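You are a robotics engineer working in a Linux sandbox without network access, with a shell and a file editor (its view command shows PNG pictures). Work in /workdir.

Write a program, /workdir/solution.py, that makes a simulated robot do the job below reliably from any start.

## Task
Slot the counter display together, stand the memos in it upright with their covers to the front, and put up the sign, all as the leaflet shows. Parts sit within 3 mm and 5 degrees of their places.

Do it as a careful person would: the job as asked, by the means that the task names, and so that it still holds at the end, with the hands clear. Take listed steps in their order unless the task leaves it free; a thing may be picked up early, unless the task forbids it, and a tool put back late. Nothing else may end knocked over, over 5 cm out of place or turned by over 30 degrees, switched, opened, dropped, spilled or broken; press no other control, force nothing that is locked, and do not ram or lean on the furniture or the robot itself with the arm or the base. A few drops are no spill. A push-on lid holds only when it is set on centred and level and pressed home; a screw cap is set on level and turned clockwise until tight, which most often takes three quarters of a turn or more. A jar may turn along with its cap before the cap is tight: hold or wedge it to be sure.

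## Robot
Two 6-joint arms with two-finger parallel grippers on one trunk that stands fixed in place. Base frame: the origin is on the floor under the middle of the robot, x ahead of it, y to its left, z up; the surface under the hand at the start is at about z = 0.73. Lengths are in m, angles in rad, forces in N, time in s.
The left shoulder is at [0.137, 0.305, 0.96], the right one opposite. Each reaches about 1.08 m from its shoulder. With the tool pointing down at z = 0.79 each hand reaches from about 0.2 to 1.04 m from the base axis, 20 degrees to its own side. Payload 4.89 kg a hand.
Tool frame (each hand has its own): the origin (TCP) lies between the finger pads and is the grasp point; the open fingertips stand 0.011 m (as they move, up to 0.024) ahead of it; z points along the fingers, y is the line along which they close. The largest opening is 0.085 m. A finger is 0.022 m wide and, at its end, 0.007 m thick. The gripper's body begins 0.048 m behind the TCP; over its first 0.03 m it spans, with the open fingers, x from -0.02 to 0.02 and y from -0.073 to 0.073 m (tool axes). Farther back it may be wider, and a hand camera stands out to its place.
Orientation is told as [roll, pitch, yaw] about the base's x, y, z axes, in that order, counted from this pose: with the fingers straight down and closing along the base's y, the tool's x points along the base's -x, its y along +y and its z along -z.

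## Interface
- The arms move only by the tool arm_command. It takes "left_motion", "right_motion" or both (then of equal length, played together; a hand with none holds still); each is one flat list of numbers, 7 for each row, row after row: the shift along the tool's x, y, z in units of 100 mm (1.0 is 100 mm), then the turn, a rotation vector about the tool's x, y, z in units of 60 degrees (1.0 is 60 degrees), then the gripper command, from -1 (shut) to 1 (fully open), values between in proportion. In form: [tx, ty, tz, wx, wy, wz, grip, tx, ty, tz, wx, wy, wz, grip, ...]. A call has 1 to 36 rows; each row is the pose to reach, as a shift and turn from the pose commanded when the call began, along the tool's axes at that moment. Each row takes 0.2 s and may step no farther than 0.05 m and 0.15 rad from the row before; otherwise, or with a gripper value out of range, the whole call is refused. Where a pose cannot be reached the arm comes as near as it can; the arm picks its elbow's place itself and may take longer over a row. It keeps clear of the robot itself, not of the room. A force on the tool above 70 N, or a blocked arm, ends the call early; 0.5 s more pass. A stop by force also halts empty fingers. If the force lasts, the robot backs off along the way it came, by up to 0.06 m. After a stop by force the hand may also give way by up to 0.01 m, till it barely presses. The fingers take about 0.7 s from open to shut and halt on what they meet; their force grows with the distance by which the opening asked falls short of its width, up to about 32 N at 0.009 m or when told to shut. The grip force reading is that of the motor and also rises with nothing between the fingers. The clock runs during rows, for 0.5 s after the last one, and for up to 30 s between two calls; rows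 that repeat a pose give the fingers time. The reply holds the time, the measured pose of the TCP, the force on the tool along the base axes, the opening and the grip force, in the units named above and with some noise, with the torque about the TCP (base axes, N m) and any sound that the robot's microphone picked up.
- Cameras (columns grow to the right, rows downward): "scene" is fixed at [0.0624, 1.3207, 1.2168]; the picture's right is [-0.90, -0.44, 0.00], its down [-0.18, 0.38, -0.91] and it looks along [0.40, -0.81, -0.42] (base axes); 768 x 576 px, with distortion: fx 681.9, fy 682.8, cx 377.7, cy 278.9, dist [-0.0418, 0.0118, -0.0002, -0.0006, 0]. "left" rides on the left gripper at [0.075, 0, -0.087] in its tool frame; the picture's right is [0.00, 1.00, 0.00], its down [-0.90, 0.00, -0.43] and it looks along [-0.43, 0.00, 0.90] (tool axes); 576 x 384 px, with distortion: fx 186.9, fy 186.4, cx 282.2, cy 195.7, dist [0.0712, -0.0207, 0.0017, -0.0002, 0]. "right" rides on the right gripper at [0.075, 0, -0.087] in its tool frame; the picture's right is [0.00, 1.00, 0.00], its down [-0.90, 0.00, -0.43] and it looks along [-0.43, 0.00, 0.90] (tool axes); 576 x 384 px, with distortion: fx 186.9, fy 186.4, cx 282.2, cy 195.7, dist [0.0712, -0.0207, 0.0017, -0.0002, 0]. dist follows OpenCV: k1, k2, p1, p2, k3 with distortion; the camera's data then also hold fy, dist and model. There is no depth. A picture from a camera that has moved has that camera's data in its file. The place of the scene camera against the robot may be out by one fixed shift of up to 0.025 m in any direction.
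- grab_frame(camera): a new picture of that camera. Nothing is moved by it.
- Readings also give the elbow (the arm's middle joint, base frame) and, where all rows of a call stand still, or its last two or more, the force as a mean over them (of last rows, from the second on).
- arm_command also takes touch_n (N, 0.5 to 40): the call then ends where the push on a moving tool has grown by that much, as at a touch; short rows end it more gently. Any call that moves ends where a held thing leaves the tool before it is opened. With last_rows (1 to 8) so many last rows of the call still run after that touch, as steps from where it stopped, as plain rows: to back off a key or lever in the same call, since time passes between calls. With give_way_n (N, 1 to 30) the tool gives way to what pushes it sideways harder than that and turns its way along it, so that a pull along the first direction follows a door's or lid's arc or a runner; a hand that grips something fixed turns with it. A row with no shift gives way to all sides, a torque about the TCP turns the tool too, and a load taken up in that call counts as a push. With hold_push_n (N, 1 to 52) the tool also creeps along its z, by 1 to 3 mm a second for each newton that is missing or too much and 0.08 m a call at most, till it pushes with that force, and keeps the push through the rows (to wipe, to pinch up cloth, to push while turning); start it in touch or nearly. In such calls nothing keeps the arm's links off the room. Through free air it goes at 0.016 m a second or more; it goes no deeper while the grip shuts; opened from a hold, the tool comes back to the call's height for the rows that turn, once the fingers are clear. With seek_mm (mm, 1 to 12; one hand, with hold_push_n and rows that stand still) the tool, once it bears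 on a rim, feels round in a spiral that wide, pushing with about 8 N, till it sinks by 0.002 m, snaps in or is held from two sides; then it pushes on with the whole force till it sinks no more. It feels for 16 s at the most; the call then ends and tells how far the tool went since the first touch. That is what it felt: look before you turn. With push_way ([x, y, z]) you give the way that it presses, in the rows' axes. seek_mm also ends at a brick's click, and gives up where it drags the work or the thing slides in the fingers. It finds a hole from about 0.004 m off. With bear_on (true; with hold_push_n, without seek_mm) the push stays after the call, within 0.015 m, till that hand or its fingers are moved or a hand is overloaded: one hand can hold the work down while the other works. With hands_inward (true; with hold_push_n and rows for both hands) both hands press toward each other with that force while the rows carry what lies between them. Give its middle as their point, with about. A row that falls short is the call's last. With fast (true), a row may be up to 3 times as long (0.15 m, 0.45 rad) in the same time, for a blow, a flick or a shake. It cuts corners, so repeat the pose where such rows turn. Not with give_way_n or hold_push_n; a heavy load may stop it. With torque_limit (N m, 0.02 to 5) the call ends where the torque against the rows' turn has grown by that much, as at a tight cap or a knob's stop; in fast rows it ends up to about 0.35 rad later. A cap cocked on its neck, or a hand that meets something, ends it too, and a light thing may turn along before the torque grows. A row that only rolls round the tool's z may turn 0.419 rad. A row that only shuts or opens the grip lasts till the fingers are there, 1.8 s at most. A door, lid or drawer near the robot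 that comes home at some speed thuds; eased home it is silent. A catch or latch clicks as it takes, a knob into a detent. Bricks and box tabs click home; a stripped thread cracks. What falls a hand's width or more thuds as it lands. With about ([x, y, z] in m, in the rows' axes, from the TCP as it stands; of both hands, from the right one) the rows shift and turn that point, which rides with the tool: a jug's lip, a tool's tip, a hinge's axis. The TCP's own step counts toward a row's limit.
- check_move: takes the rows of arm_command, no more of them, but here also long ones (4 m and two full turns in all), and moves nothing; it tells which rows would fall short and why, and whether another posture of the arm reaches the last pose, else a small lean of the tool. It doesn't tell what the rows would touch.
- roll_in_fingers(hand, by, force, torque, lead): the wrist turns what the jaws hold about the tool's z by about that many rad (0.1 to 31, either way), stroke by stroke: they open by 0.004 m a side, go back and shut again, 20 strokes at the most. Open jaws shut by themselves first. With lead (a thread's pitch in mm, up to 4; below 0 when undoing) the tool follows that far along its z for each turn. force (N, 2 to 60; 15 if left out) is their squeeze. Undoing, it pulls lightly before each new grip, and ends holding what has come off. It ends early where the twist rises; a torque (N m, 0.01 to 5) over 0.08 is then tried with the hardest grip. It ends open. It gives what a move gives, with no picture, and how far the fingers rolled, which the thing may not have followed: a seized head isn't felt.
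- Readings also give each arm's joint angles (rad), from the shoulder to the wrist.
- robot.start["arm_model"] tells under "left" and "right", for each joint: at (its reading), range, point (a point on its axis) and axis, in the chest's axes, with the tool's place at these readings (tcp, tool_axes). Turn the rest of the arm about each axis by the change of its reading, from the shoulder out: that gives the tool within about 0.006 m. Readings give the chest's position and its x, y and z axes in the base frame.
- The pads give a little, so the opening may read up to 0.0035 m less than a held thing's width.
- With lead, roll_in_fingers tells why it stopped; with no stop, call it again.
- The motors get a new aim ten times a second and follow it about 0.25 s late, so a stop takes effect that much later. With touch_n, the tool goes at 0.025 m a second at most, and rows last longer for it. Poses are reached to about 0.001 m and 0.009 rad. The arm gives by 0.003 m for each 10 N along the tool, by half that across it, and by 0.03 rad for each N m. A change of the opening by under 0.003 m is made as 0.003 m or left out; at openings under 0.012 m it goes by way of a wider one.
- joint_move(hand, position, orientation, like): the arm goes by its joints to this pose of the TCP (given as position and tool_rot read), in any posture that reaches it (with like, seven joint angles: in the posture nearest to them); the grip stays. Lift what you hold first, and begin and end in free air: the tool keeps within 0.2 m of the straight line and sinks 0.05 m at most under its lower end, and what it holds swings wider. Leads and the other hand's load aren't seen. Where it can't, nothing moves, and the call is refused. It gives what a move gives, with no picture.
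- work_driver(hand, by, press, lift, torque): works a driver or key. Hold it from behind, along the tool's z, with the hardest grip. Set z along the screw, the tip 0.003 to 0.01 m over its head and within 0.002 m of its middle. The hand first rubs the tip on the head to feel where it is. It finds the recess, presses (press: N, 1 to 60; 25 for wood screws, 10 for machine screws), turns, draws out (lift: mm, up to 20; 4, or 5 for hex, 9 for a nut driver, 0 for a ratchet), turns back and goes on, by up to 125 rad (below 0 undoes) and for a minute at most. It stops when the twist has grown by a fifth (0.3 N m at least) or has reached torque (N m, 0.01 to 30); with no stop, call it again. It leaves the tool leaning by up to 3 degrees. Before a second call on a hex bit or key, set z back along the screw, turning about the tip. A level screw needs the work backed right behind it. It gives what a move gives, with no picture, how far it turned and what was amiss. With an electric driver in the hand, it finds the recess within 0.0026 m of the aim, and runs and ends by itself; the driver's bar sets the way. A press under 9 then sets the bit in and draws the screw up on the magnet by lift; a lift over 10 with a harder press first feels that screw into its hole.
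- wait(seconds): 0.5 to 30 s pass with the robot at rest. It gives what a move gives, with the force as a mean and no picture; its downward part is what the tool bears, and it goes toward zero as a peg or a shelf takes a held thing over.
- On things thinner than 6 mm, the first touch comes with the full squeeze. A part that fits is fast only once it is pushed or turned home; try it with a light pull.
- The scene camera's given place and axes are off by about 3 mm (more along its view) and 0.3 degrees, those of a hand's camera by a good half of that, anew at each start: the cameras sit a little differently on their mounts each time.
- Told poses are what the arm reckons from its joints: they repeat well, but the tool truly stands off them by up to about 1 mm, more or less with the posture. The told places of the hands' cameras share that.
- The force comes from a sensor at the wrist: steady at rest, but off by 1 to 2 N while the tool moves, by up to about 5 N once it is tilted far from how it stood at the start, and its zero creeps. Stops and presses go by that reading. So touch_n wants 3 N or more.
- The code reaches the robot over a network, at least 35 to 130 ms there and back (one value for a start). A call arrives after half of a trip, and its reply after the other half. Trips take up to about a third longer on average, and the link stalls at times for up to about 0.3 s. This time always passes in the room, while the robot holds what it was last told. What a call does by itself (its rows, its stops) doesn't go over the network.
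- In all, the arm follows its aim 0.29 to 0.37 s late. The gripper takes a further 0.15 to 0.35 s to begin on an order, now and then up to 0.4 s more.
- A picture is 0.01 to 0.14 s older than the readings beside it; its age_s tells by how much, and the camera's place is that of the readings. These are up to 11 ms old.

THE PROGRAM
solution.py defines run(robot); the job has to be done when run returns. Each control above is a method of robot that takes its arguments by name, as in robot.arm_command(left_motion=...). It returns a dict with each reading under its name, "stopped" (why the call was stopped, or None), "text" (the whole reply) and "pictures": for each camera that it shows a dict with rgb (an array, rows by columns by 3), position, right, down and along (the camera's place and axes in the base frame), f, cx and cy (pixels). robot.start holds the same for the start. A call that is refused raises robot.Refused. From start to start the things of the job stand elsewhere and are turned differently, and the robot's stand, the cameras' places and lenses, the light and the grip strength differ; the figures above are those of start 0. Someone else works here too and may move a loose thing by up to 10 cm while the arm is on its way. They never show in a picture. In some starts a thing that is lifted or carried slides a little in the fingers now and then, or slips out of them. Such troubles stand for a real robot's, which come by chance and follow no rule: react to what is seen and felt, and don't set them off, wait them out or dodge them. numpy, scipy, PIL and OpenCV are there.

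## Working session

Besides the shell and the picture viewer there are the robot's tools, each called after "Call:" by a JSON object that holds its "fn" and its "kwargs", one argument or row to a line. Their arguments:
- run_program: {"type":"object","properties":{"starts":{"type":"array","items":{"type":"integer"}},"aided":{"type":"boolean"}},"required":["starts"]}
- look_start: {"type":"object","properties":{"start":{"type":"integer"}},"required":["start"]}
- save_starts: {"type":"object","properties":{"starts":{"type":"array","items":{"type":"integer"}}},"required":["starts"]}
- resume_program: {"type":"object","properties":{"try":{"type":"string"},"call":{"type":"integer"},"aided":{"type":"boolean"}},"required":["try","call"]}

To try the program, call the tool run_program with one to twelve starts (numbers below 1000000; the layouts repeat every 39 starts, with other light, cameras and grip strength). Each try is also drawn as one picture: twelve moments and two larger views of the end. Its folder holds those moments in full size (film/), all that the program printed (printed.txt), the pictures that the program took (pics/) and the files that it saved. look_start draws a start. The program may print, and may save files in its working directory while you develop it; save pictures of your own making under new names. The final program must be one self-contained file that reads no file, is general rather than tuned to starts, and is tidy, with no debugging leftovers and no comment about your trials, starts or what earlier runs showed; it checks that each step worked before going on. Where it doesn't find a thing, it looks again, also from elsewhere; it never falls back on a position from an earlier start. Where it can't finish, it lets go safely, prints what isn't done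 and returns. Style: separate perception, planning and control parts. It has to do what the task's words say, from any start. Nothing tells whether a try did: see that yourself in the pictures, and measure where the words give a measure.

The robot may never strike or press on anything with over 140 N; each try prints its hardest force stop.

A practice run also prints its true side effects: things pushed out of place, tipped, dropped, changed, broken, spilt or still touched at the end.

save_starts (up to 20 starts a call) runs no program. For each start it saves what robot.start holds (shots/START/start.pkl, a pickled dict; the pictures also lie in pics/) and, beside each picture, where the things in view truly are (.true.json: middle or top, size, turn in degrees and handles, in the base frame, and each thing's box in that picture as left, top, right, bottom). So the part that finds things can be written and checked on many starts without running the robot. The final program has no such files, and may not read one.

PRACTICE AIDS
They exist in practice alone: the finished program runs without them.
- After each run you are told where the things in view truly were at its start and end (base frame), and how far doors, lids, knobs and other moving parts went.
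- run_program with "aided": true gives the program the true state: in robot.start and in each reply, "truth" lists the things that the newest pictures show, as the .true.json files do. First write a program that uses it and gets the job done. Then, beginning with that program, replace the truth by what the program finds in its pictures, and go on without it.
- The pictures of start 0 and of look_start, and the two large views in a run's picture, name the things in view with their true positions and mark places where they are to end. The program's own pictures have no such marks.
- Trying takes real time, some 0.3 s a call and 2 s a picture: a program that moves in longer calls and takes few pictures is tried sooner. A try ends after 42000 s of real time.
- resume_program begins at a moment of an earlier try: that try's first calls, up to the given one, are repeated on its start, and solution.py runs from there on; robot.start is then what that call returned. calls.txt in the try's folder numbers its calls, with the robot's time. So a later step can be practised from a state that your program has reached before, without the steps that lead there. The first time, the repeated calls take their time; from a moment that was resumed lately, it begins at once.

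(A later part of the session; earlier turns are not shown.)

View /workdir/v/a.jpg

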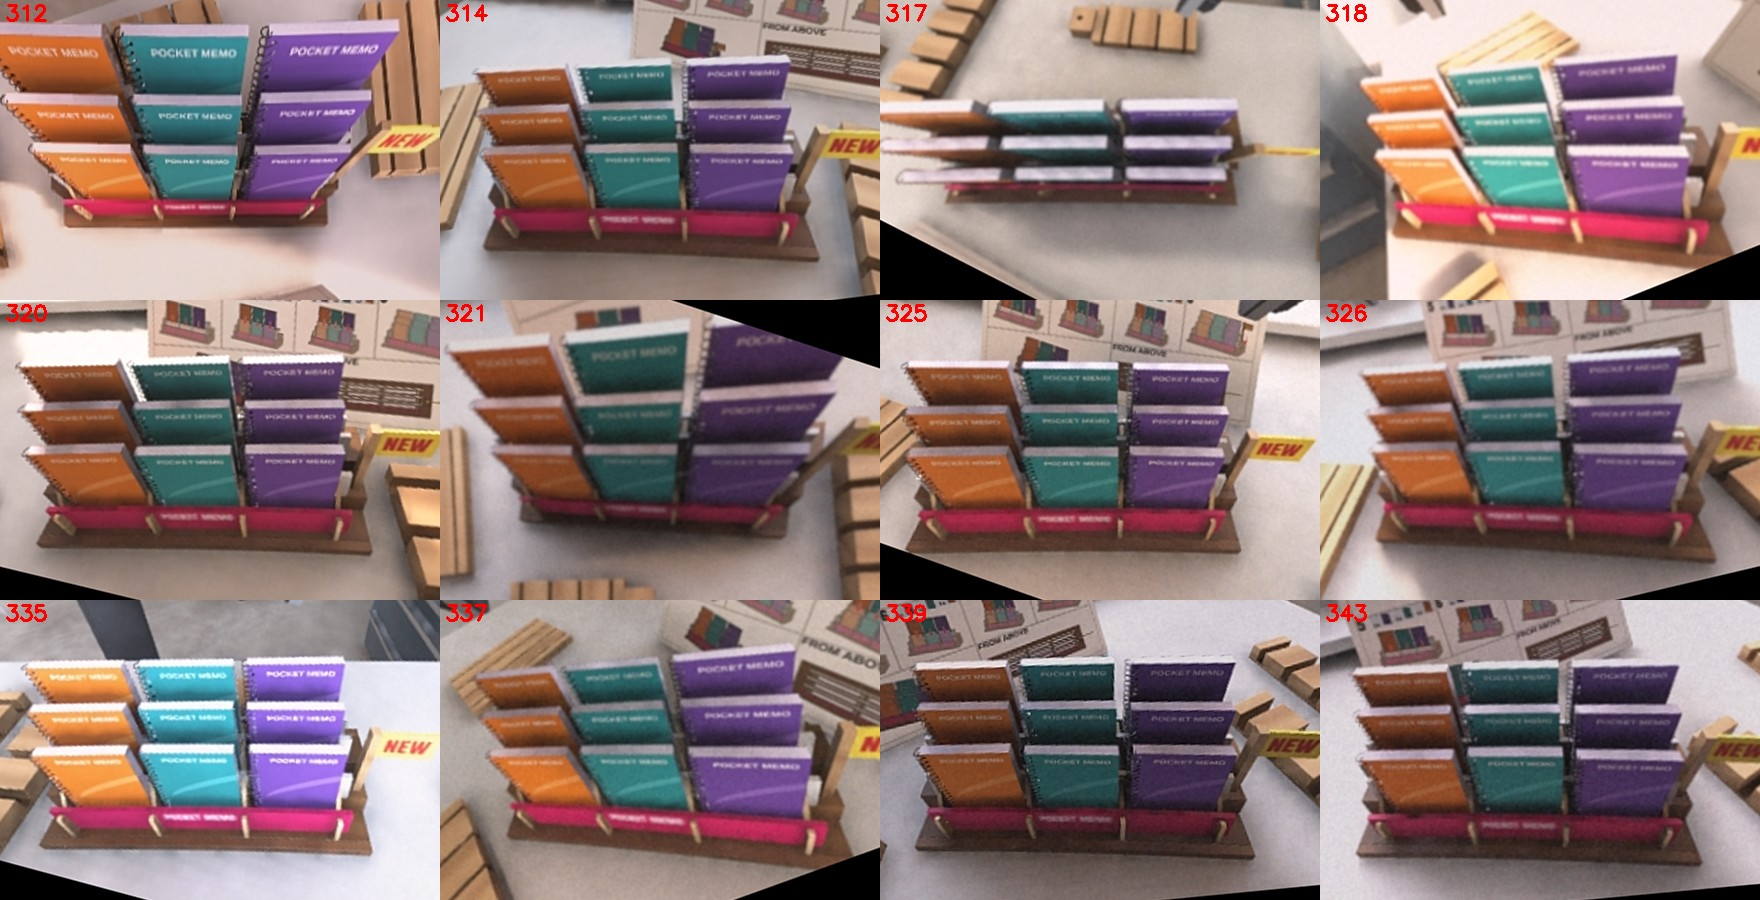

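```bash
cd /workdir && cat build.sh; sed -n '1,/^class Boxes/p' src/a_geometry.py; cat src/c_vision.py
```

```text
#!/bin/sh
# dev build (with notes and log); "final" strips the note lines and the harness
cd /workdir
if [ "$1" = final ]; then cat src/[a-z]_*.py | grep -v '^ *note(' > solution.py; else cat src/[a-z]_*.py state.py harness.py > solution.py; fi
python3 -m py_compile solution.py && wc -l solution.py
"""Slot the counter display together, stand the memos in it and put up the sign.

The file has five parts: geometry, the kit, perception, planning and control.
Lengths are in metres, except in the kit's drawings, which are in millimetres.
"""
import itertools
from collections import Counter, namedtuple
from functools import cached_property, lru_cache

import cv2
import numpy as np
from scipy.spatial.transform import Rotation

# ======================================================================================
# Geometry
# ======================================================================================

MM = 0.001
DEG = np.pi / 180
UP = np.array([0.0, 0.0, 1.0])
FINGERS_DOWN = np.diag([-1.0, 1.0, -1.0])
inv = np.linalg.inv
norm = np.linalg.norm


def unit(v):
    v = np.asarray(v, float)
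    return v / np.maximum(norm(v, axis=-1, keepdims=True), 1e-12)


def wrap(angle):
    return (angle + np.pi) % (2 * np.pi) - np.pi


def pose(place=(0, 0, 0), turn=(0, 0, 0)):
    """A 4 x 4 pose from a place and a rotation vector or matrix."""
    turn = np.asarray(turn, float)
    T = np.eye(4)
    T[:3, :3] = turn if turn.ndim == 2 else Rotation.from_rotvec(turn).as_matrix()
    T[:3, 3] = place
    return T


def standing(x, y, z, yaw=0.0):
    return pose((x, y, z), (0, 0, yaw))


def twist(T):
    """The shift and the rotation vector of a pose, as six numbers."""
    return np.r_[T[:3, 3], Rotation.from_matrix(T[:3, :3]).as_rotvec()]


def untwist(six):
    return pose(six[:3], six[3:])


def spread(x=0.0, y=0.0, z=0.0, roll=0.0, pitch=0.0, yaw=0.0):
    """How far a pose may be off, along and about its own axes, in millimetres and degrees."""
    return np.array([x * MM, y * MM, z * MM, roll * DEG, pitch * DEG, yaw * DEG])


def shifted(T, by):
    return pose(by) @ T


def carry(T, points):
    return np.asarray(points) @ T[:3, :3].T + T[:3, 3]


def heading(T):
    return np.arctan2(T[1, 0], T[0, 0])


def line(start, end, step, turn_step=0.14):
    """Poses along the straight way from start (left out) to end."""
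    shift = end[:3, 3] - start[:3, 3]
    turn = twist(inv(start) @ end)[3:]
    count = int(max(1, np.ceil(norm(shift) / step - 1e-6), np.ceil(norm(turn) / turn_step)))
    return [shifted(start @ pose(turn=turn * k / count), shift * k / count) for k in range(1, count + 1)]


class Boxes:
# ======================================================================================
# Perception
# ======================================================================================

class Mount:
    """The correction to a camera's told pose (local), which lies within its play round a first guess (seat).

    A firm one belongs to the hand that does the work: things are measured against it.
    """

    def __init__(self, play, seat=np.eye(4), firm=False):
        self.local = self.seat = seat
        self.play, self.firm = play, firm


class View:
    """One picture with its camera, and the robot's own parts as they stood when it was taken."""

    def __init__(self, picture, mount, robot_boxes):
        axes = np.array([picture["right"], picture["down"], picture["along"]], float).T
        self.told = pose(picture["position"], Rotation.from_matrix(axes).as_matrix())
        self.focal = np.array([picture["f"], picture.get("fy", picture["f"])], float)
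        self.centre = np.array([picture["cx"], picture["cy"]]) - 0.5
        self.dist = np.array(picture.get("dist", np.zeros(5)), float)
        self.mount, self.robot_boxes = mount, robot_boxes
        self.rgb = np.asarray(picture["rgb"], np.uint8)
        self.size = np.array(self.rgb.shape[1::-1])
        self.corner = 1.05 * norm(self.size / 2 / self.focal)
        mix = np.array([[0.3, 0.5, 0.2], [1.0, -1.0, 0.0], [0.4, 0.4, -0.8]], np.float32)
        self.tones = cv2.transform(np.log(self.rgb.astype(np.float32) + 25), mix)
        self.tones[..., 1:] = cv2.GaussianBlur(self.tones[..., 1:], (0, 0), 0.6)

    @property
    def pose(self):
        return self.told @ self.mount.local

    @cached_property
    def hues(self):
        """Lightness, red over green and yellow over blue, as logarithms, with the bright parts as white."""
        logs = np.log(self.rgb.astype(np.float32) + 8)
        light = logs.mean(2)
        white = (light >= np.percentile(light, 60)) & (self.rgb.max(2) < 250)
        cast = np.median((logs - light[..., None])[white], 0) if white.any() else 0
        mix = np.array([[1 / 3, 1 / 3, 1 / 3], [1, -1, 0], [0.5, 0.5, -1]], np.float32)
        return cv2.transform(logs - np.float32(cast + np.percentile(light, 85)), mix)

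    def project(self, points):
        """The pixels of points; far outside the picture for those that are out of view."""
        T = self.pose
        q = (points - T[:3, 3]) @ T[:3, :3]
        depth = np.maximum(q[..., 2], 1e-4)
        x, y = q[..., 0] / depth, q[..., 1] / depth
        r = x * x + y * y
        k1, k2, p1, p2, k3 = self.dist
        scale = 1 + r * (k1 + r * (k2 + r * k3))
        bent = np.stack([x * scale + 2 * p1 * x * y + p2 * (r + 2 * x * x),
                         y * scale + p1 * (r + 2 * y * y) + 2 * p2 * x * y], -1)
        return np.where(r[..., None] < self.corner ** 2, bent * self.focal + self.centre, -1000.0)

    def inside(self, pixels, margin=3):
        return ((pixels > margin) & (pixels < self.size - 1 - margin)).all(-1)

    def sees(self, points, boxes):
        """Which points are in the picture and hidden neither by the boxes nor by the robot."""
        seen = self.inside(self.project(points))
        for hiding in (self.robot_boxes, boxes):
            seen[seen] = ~hiding.hide(self.pose[:3, 3], points[seen])
        return seen

    @staticmethod
    def sample(image, pixels):
        grid = pixels.astype(np.float32).reshape(len(pixels), -1, 2)
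        values = cv2.remap(image, grid[..., 0], grid[..., 1], cv2.INTER_LINEAR, borderMode=cv2.BORDER_REPLICATE)
        return values.reshape(pixels.shape[:-1] + image.shape[2:])


class Trace:
    """The edge samples of one body that one view can see, and what the picture shows across them."""

    STEP = 0.5
    FAINT = 0.05

    def __init__(self, view, body, hiding):
        self.view, self.body = view, body
        T = body.pose
        edges = body.shape.edges
        points = carry(T, edges[:, 0])
        sight = unit(view.pose[:3, 3] - points)
        turned = edges[:, 1:] @ T[:3, :3].T
        facing = (turned[:, 1:] * sight[:, None]).sum(-1).max(1) > 0.03
        facing &= abs((turned[:, 0] * sight).sum(-1)) < 0.99
        facing[facing] = view.sees(points[facing] + 0.001 * sight[facing], hiding)
        self.edges = edges[facing]

    def look(self, reach):
        """Project the samples, and measure the contrast along each one's normal, so many pixels far."""
        view, T = self.view, self.body.pose
        self.points = carry(T, self.edges[:, 0])
        self.pixels = view.project(self.points)
        slopes = (view.project(self.points[:, None] + 1e-4 * np.eye(3)) - self.pixels[:, None]) / 1e-4
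        along = unit(np.einsum("ni,nij->nj", self.edges[:, 1] @ T[:3, :3].T, slopes))
        self.normal = along[:, ::-1] * (1, -1)
        self.gain = np.einsum("nij,nj->ni", slopes, self.normal)
        offsets = np.arange(-reach - 1.5, reach + 1.6, self.STEP)
        across = self.pixels[:, None] + offsets[:, None] * self.normal[:, None]
        tones = sum(view.sample(view.tones, across + side * along[:, None]) for side in (-0.8, 0, 0.8)) / 3
        tones = tones[:, 2:] + 2 * tones[:, 1:-1] + tones[:, :-2]
        self.contrast = norm(tones[:, 2:] - tones[:, :-2], axis=-1) / 4
        self.offsets = offsets[2:-2]

    def peaks(self):
        c = self.contrast
        top = (c[:, 1:-1] >= c[:, :-2]) & (c[:, 1:-1] > c[:, 2:])
        bend = np.maximum(2 * c[:, 1:-1] - c[:, :-2] - c[:, 2:], 1e-9)
        at = self.offsets[1:-1] + self.STEP * np.clip((c[:, 2:] - c[:, :-2]) / (2 * bend), -0.5, 0.5)
        strength = c[:, 1:-1] ** 2 / (c[:, 1:-1] ** 2 + self.FAINT ** 2)
        return at, strength * top

    def nearest(self, width):
        """For each sample the offset of the likeliest edge in the picture, and the trust in it."""
        at, strength = self.peaks()
        trust = strength * np.exp(-0.5 * (at / width) ** 2)
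        pick = np.arange(len(at)), trust.argmax(1)
        return at[pick], trust[pick]

    def rewards(self, width):
        """For each sample and each offset, how near a clear edge it lies."""
        strength = self.peaks()[1].astype(np.float32)
        table = strength.copy()
        for k in range(1, min(int(2.5 * width / self.STEP) + 1, strength.shape[1])):
            fade = np.float32(np.exp(-0.5 * (k * self.STEP / width) ** 2))
            table[:, k:] = np.maximum(table[:, k:], fade * strength[:, :-k])
            table[:, :-k] = np.maximum(table[:, :-k], fade * strength[:, k:])
        return table

    def leverage(self, frame):
        """Pixels along each normal for a shift along, and a turn about, the axes of a frame."""
        R = frame[:3, :3]
        return np.c_[self.gain @ R, np.cross(self.points - frame[:3, 3], self.gain) @ R]

    def swell(self):
        """Pixels along each normal by which a part may look thicker than it is. The fit allows for that."""
        return 0.3 * MM * (self.gain @ self.body.pose[:3, 1]) * np.sign(self.edges[:, 0, 1])


Match = namedtuple("Match", "share count")


class Fitter:
    """Moves bodies, and corrects cameras, until the bodies' edges lie on those in the pictures."""

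    def __init__(self, bodies):
        self.bodies = bodies

    def traces(self, views, bodies):
        shown = list(dict.fromkeys(list(self.bodies) + list(bodies)))
        boxes = {b: b.boxes for b in shown}
        traces = []
        for body in bodies:
            hiding = Boxes.join(boxes[b].grown(-0.0004 if b is body else 0.0002) for b in shown)
            traces += [Trace(view, body, hiding) for view in views]
        return [t for t in traces if len(t.edges)]

    def match(self, views, bodies):
        """The share of the bodies' visible edges that the pictures bear out, and their number."""
        trust = [np.zeros(0)]
        for trace in self.traces(views, bodies):
            trace.look(2)
            trust.append(trace.nearest(0.8)[1])
        trust = np.concatenate(trust)
        return Match(trust.sum() / max(len(trust), 1), len(trust))

    def search(self, views, bodies, mover, span, pivot=np.eye(4), tries=6000):
        """Shift and turn the mover, within the span, to where the bodies' edges fit best."""
        traces = self.traces(views, bodies)
        if not traces:
            return
        free = np.nonzero(span)[0]
        levers = []
        for trace in traces:
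            trace.look(1)
            frame = trace.view.pose if isinstance(mover, Mount) else mover.pose @ pivot
            levers.append(trace.leverage(frame)[:, free] * span[free] * (-1 if isinstance(mover, Mount) else 1))
        lever = np.concatenate(levers)
        pixels = np.maximum(np.percentile(abs(lever), 85, axis=0), 0.3)
        step = max(0.7, (np.prod(2 * pixels + 1) / tries) ** (1 / len(free)))
        reach = int(min(60, np.percentile(abs(lever).sum(1), 95) + 3))
        tables = []
        for trace in traces:
            trace.look(reach)
            tables.append(trace.rewards(0.75 * step))
        table = np.concatenate(tables)
        table = np.pad(table - table.mean(1, keepdims=True), ((0, 0), (1, 1)))
        grid = np.array(list(itertools.product(*(np.linspace(-1, 1, 2 * int(np.ceil(p / step)) + 1) for p in pixels))))
        rows = np.arange(0, len(table), max(1, len(table) // 1200))
        index = (grid @ lever[rows].T / Trace.STEP + table.shape[1] / 2).astype(np.int32)
        score = table[rows, np.clip(index, 0, table.shape[1] - 1)].sum(1)
        move = np.zeros(6)
        move[free] = grid[np.argmax(score * (1 - 0.03 * (grid ** 2).sum(1)))] * span[free]
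        mover.local = mover.local @ pivot @ untwist(move) @ inv(pivot)
        if step > 1.0:
            finer = np.zeros(6)
            finer[free] = span[free] * np.minimum(1, 1.6 * step / pixels)
            self.search(views, bodies, mover, finer, pivot, tries)

    def refine(self, views, bodies, movers, homes=None, widths=(1.5, 1.0, 0.7, 0.7)):
        """Least squares over the movers (bodies or mounts), each with a spread.

        The spread counts from a mover's entry in homes, or else from where it is now.
        Returns how far each mover may still be off.
        """
        homes = {m: (homes or {}).get(m, m.local) for m in movers}
        slots = {m: slice(6 * k, 6 * k + 6) for k, m in enumerate(movers)}
        prior = np.diag(1 / (np.concatenate(list(movers.values())) ** 2 + 1e-14))
        traces = self.traces(views, bodies)
        for width in widths:
            normal = prior.copy()
            pull = -prior @ np.concatenate([twist(inv(homes[m]) @ m.local) for m in movers])
            for trace in traces:
                trace.look(3)
                offset, trust = trace.nearest(width)
                lever = np.zeros((len(offset), len(pull)))
                for mover in trace.body.lineage():
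                    if mover in slots:
                        lever[:, slots[mover]] = trace.leverage(mover.pose)
                if trace.view.mount in slots:
                    lever[:, slots[trace.view.mount]] = -trace.leverage(trace.view.pose)
                weight, swell = trust / 0.6 ** 2, trace.swell()
                weighted = lever.T * weight
                weighted -= np.outer(weighted @ swell, weight * swell) / (weight @ swell ** 2 + 1)
                normal += weighted @ lever
                pull += weighted @ offset
            step = np.linalg.solve(normal, pull)
            for mover in movers:
                mover.local = mover.local @ untwist(step[slots[mover]])
        doubts = np.sqrt(np.diag(inv(normal)))
        return {m: doubts[slots[m]] for m in movers}
```

```bash
cd /workdir && cat src/d_survey.py; head -8 src/e_scene.py; head -5 src/h_job.py; which pyflakes flake8 pylint; python3 -c "import pyflakes" ; ./build.sh final; awk 'length>120' solution.py | wc -l; awk '{print length}' solution.py | sort -n | tail -3; wc -l solution.py; ./build.sh
```

```text
def ramp(value, low, high):
    return np.clip((value - low) / (high - low), 0, 1)


def colour_shares(hues):
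    """How much each pixel looks like each of the kit's colours, up to 1. Dark means darker than what is round it."""
    light, red, yellow = np.moveaxis(hues, -1, 0)
    round_about = cv2.GaussianBlur(hues, (0, 0), 8)[..., 0]
    wood = ramp(yellow, 0.1, 0.2) * ramp(red, 0.02, 0.1) * ramp(red + yellow, 1.0, 0.8)
    teal, purple = ramp(red, -0.1, -0.3), ramp(yellow, -0.1, -0.22) * ramp(red, -0.1, 0.0)
    orange = ramp(red + yellow, 0.65, 0.85) * ramp(yellow, 0.2, 0.35) * ramp(red, 0.2, 0.3)
    return {"wood": wood, "walnut": wood * ramp(light, 0.15, -0.45), "birch": wood * ramp(light, -1.0, -0.6),
            "teal": teal, "purple": purple, "orange": orange, "cover": np.maximum.reduce([teal, purple, orange]),
            "crimson": ramp(red - yellow, 0.35, 0.6) * ramp(red, 0.4, 0.6), "yellow": ramp(yellow - red, 0.35, 0.6),
            "plain": ramp(np.hypot(red, yellow), 0.25, 0.12), "dark": np.clip((round_about - light) / 0.2, -1, 1)}


class Survey:
    """What several views agree on at each spot of level planes over the table."""

    CELL = 0.004

    def __init__(self, views, low, high, hiding=Boxes()):
        self.views, self.hiding, self.layers = views, hiding, {}
        self.low = np.array(low[:2], float)
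        self.size = 2 * np.ceil((np.array(high[:2]) - self.low) / self.CELL / 2).astype(int)

    def layer(self, height):
        level = round(height / self.CELL)
        if level not in self.layers:
            spots = self.low + (2 * np.stack(np.indices(self.size // 2), -1) + 0.5) * self.CELL
            points = np.insert(spots, 2, TABLE_Z + level * self.CELL, axis=-1)
            sums, weights = {}, 0.1
            for view in self.views:
                looks, weight = self._looks(view, points)
                sums = {name: sums.get(name, 0) + weight * look for name, look in looks.items()}
                weights = weights + weight
            self.layers[level] = {name: (total / weights).astype(np.float32) for name, total in sums.items()}
        return self.layers[level]

    def _looks(self, view, points):
        def to_cells(image):
            return cv2.resize(image, tuple(self.size[::-1].tolist()), interpolation=cv2.INTER_AREA)

        sight = view.pose[:3, 3] - points
        seen = view.sees(points.reshape(-1, 3), self.hiding).reshape(points.shape[:2])
        sharp = np.minimum(1, view.focal[0] * 0.0025 * sight[..., 2] / (sight ** 2).sum(-1)).clip(0) ** 2
        weight = to_cells(cv2.erode(seen.astype(np.float32), np.ones((3, 3))) * sharp)
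        fine = cv2.resize(view.project(points).astype(np.float32), None, fx=4, fy=4)
        hues = view.sample(view.hues, fine)
        dx, dy = (cv2.Sobel(hues, cv2.CV_32F, *order, scale=1 / 8) for order in ((0, 1), (1, 0)))
        xx, yy, xy = (cv2.GaussianBlur((a * b).sum(-1), (0, 0), 1.0) for a, b in ((dx, dx), (dy, dy), (dx, dy)))
        energy = xx + yy + 0.04 ** 2
        looks = {"cos": to_cells((yy - xx) / energy), "sin": to_cells(-2 * xy / energy)}
        return {**colour_shares(to_cells(hues)), **looks}, weight

    def places(self, members, count, yaws):
        """The likeliest poses, each with its score, of a group of (shape, pose within the group)."""
        marks = [(look, carry(T, points), weight / len(points), heading(T))
                 for shape, T in members for look, points, weight in shape.marks]
        total = sum(max(weight, 0) * len(points) for _, points, weight, _ in marks)
        pad = int(max(norm(points[:, :2], axis=1).max() for _, points, _, _ in marks) / self.CELL) + 2
        found = []
        for yaw in yaws:
            score = np.zeros(self.size, np.float32)
            for look, points, weight, turn in marks:
                layer, twice = self.layer(points[0, 2]), 2 * (yaw + turn)
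                image = layer[look] if look != "edge" else cv2.addWeighted(
                    layer["cos"], np.cos(twice), layer["sin"], np.sin(twice), 0)
                image = cv2.copyMakeBorder(image * np.float32(weight / total), *[pad] * 4, cv2.BORDER_CONSTANT)
                for i, j in np.round(carry(standing(0, 0, 0, yaw), points)[:, :2] / self.CELL).astype(int) + pad:
                    score += image[i:i + self.size[0], j:j + self.size[1]]
            peaks = np.argwhere((score == cv2.dilate(score, np.ones((7, 7)))) & (score > 0.6 * score.max()))
            found += [(score[tuple(at)], *(self.low + at * self.CELL), yaw) for at in peaks]
        best = []
        for score, x, y, yaw in sorted(found, reverse=True):
            if all(np.hypot(x - b[1], y - b[2]) > 0.025 or abs(wrap(yaw - b[3])) > 15 * DEG for b in best):
                best.append((score, x, y, yaw))
            if len(best) == count:
                break
        return [(score, standing(x, y, TABLE_Z, yaw)) for score, x, y, yaw in best]

    def sprawls(self, part, floors):
        """Poses, the likeliest first, in which a part may rest with an edge on one of the floors."""
        shape, pad, tallest, found = part.shape, 40, 0.135, []
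        colour, weight, xs, zs = COATS[shape]
        coat = np.array(list(itertools.product(xs, [0], zs))) * MM
        layers = [self.layer(height) for height in np.arange(0, max(floors) + tallest + 2 * self.CELL, self.CELL)]
        cos, sin, tint = (np.array([layer[look] for layer in layers]) for look in ("cos", "sin", part.colour or colour))
        looks = [(cos * np.cos(twice) + sin * np.sin(twice)) / 30 for twice in np.arange(12) * np.pi / 6]
        looks = np.pad(np.int16(1e4 * np.array(looks + [tint * weight / len(coat)])), [(0, 0)] * 2 + [(pad, pad)] * 2)
        looks = np.lib.stride_tricks.sliding_window_view(looks, self.size, (2, 3))
        for side, tilt, floor in itertools.product((0, 90), range(0, 360, 6), floors):
            T = resting(shape.boxes, pose(turn=tilt * DEG * X) @ pose(turn=side * DEG * Y) @ pose(-shape.middle), floor)
            if shape.boxes.at(T).corners()[:, 2].max() > floor + tallest:
                continue
            ways = shape.edges[:, 1:] @ T[:3, :3].T
            shown = np.nonzero((ways[:, 1:, 2].max(1) > 0.3) & (abs(ways[:, 0, 2]) < 0.7))[0]
            shown = shown[np.linspace(0, len(shown) - 1, 30).astype(int)]
            points, angles = carry(T, np.r_[shape.edges[shown, 0], coat]), np.arctan2(*ways[shown, 0, 1::-1].T)
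            for yaw in np.arange(0, 360, 4) * DEG:
                i, j, level = np.round(carry(standing(0, 0, 0, yaw), points) / self.CELL).astype(int).T
                look = np.r_[np.round((angles + yaw) / (15 * DEG)).astype(int) % 12, [12] * len(coat)]
                score = looks[look, level, i + pad, j + pad].sum(0, dtype=np.int16)
                spot = self.low + self.CELL * np.array(np.unravel_index(score.argmax(), score.shape))
                found.append((score.max(), standing(*spot, TABLE_Z, yaw) @ T))
        return [T for _, T in sorted(found, key=lambda entry: -entry[0])]


class Scene:
    """What is known of the things on the table, and the ways to bring that up to date from pictures."""

    ON_TABLE = spread(3, 3, 0, 0, 0, 1)
    AREA = (0.05, -0.7), (1.35, 1.2)
    STANDS = (RAIL_RACK, LONG_RACK, SHORT_RACK, UPRIGHT_RACK, BASE, LEAFLET)

    def __init__(self):
class Lookout:
    """Moves the arms about the room, and keeps the scene up to date with their cameras."""

    SCANS = ((("right", 0.42, -0.28, 0, 5), ("right", 0.62, -0.14, 0, 15), ("right", 0.42, 0.06, 0, 5),
              ("left", 0.36, 0.58, 0, 5), ("left", 0.54, 0.60, 0, 0), ("left", 0.64, 0.20, 0, 20), ("left", 0.45, 0.28, 0, 0)),
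2475 solution.py
26
128
128
134
2475 solution.py
2565 solution.pywhich: no pyflakes in (/usr/local/sbin:/usr/local/bin:/usr/sbin:/usr/bin:/sbin:/bin)
which: no flake8 in (/usr/local/sbin:/usr/local/bin:/usr/sbin:/usr/bin:/sbin:/bin)
which: no pylint in (/usr/local/sbin:/usr/local/bin:/usr/sbin:/usr/bin:/sbin:/bin)
Traceback (most recent call last):
  File "<string>", line 1, in <module>
    import pyflakes
ModuleNotFoundError: No module named 'pyflakes'
```

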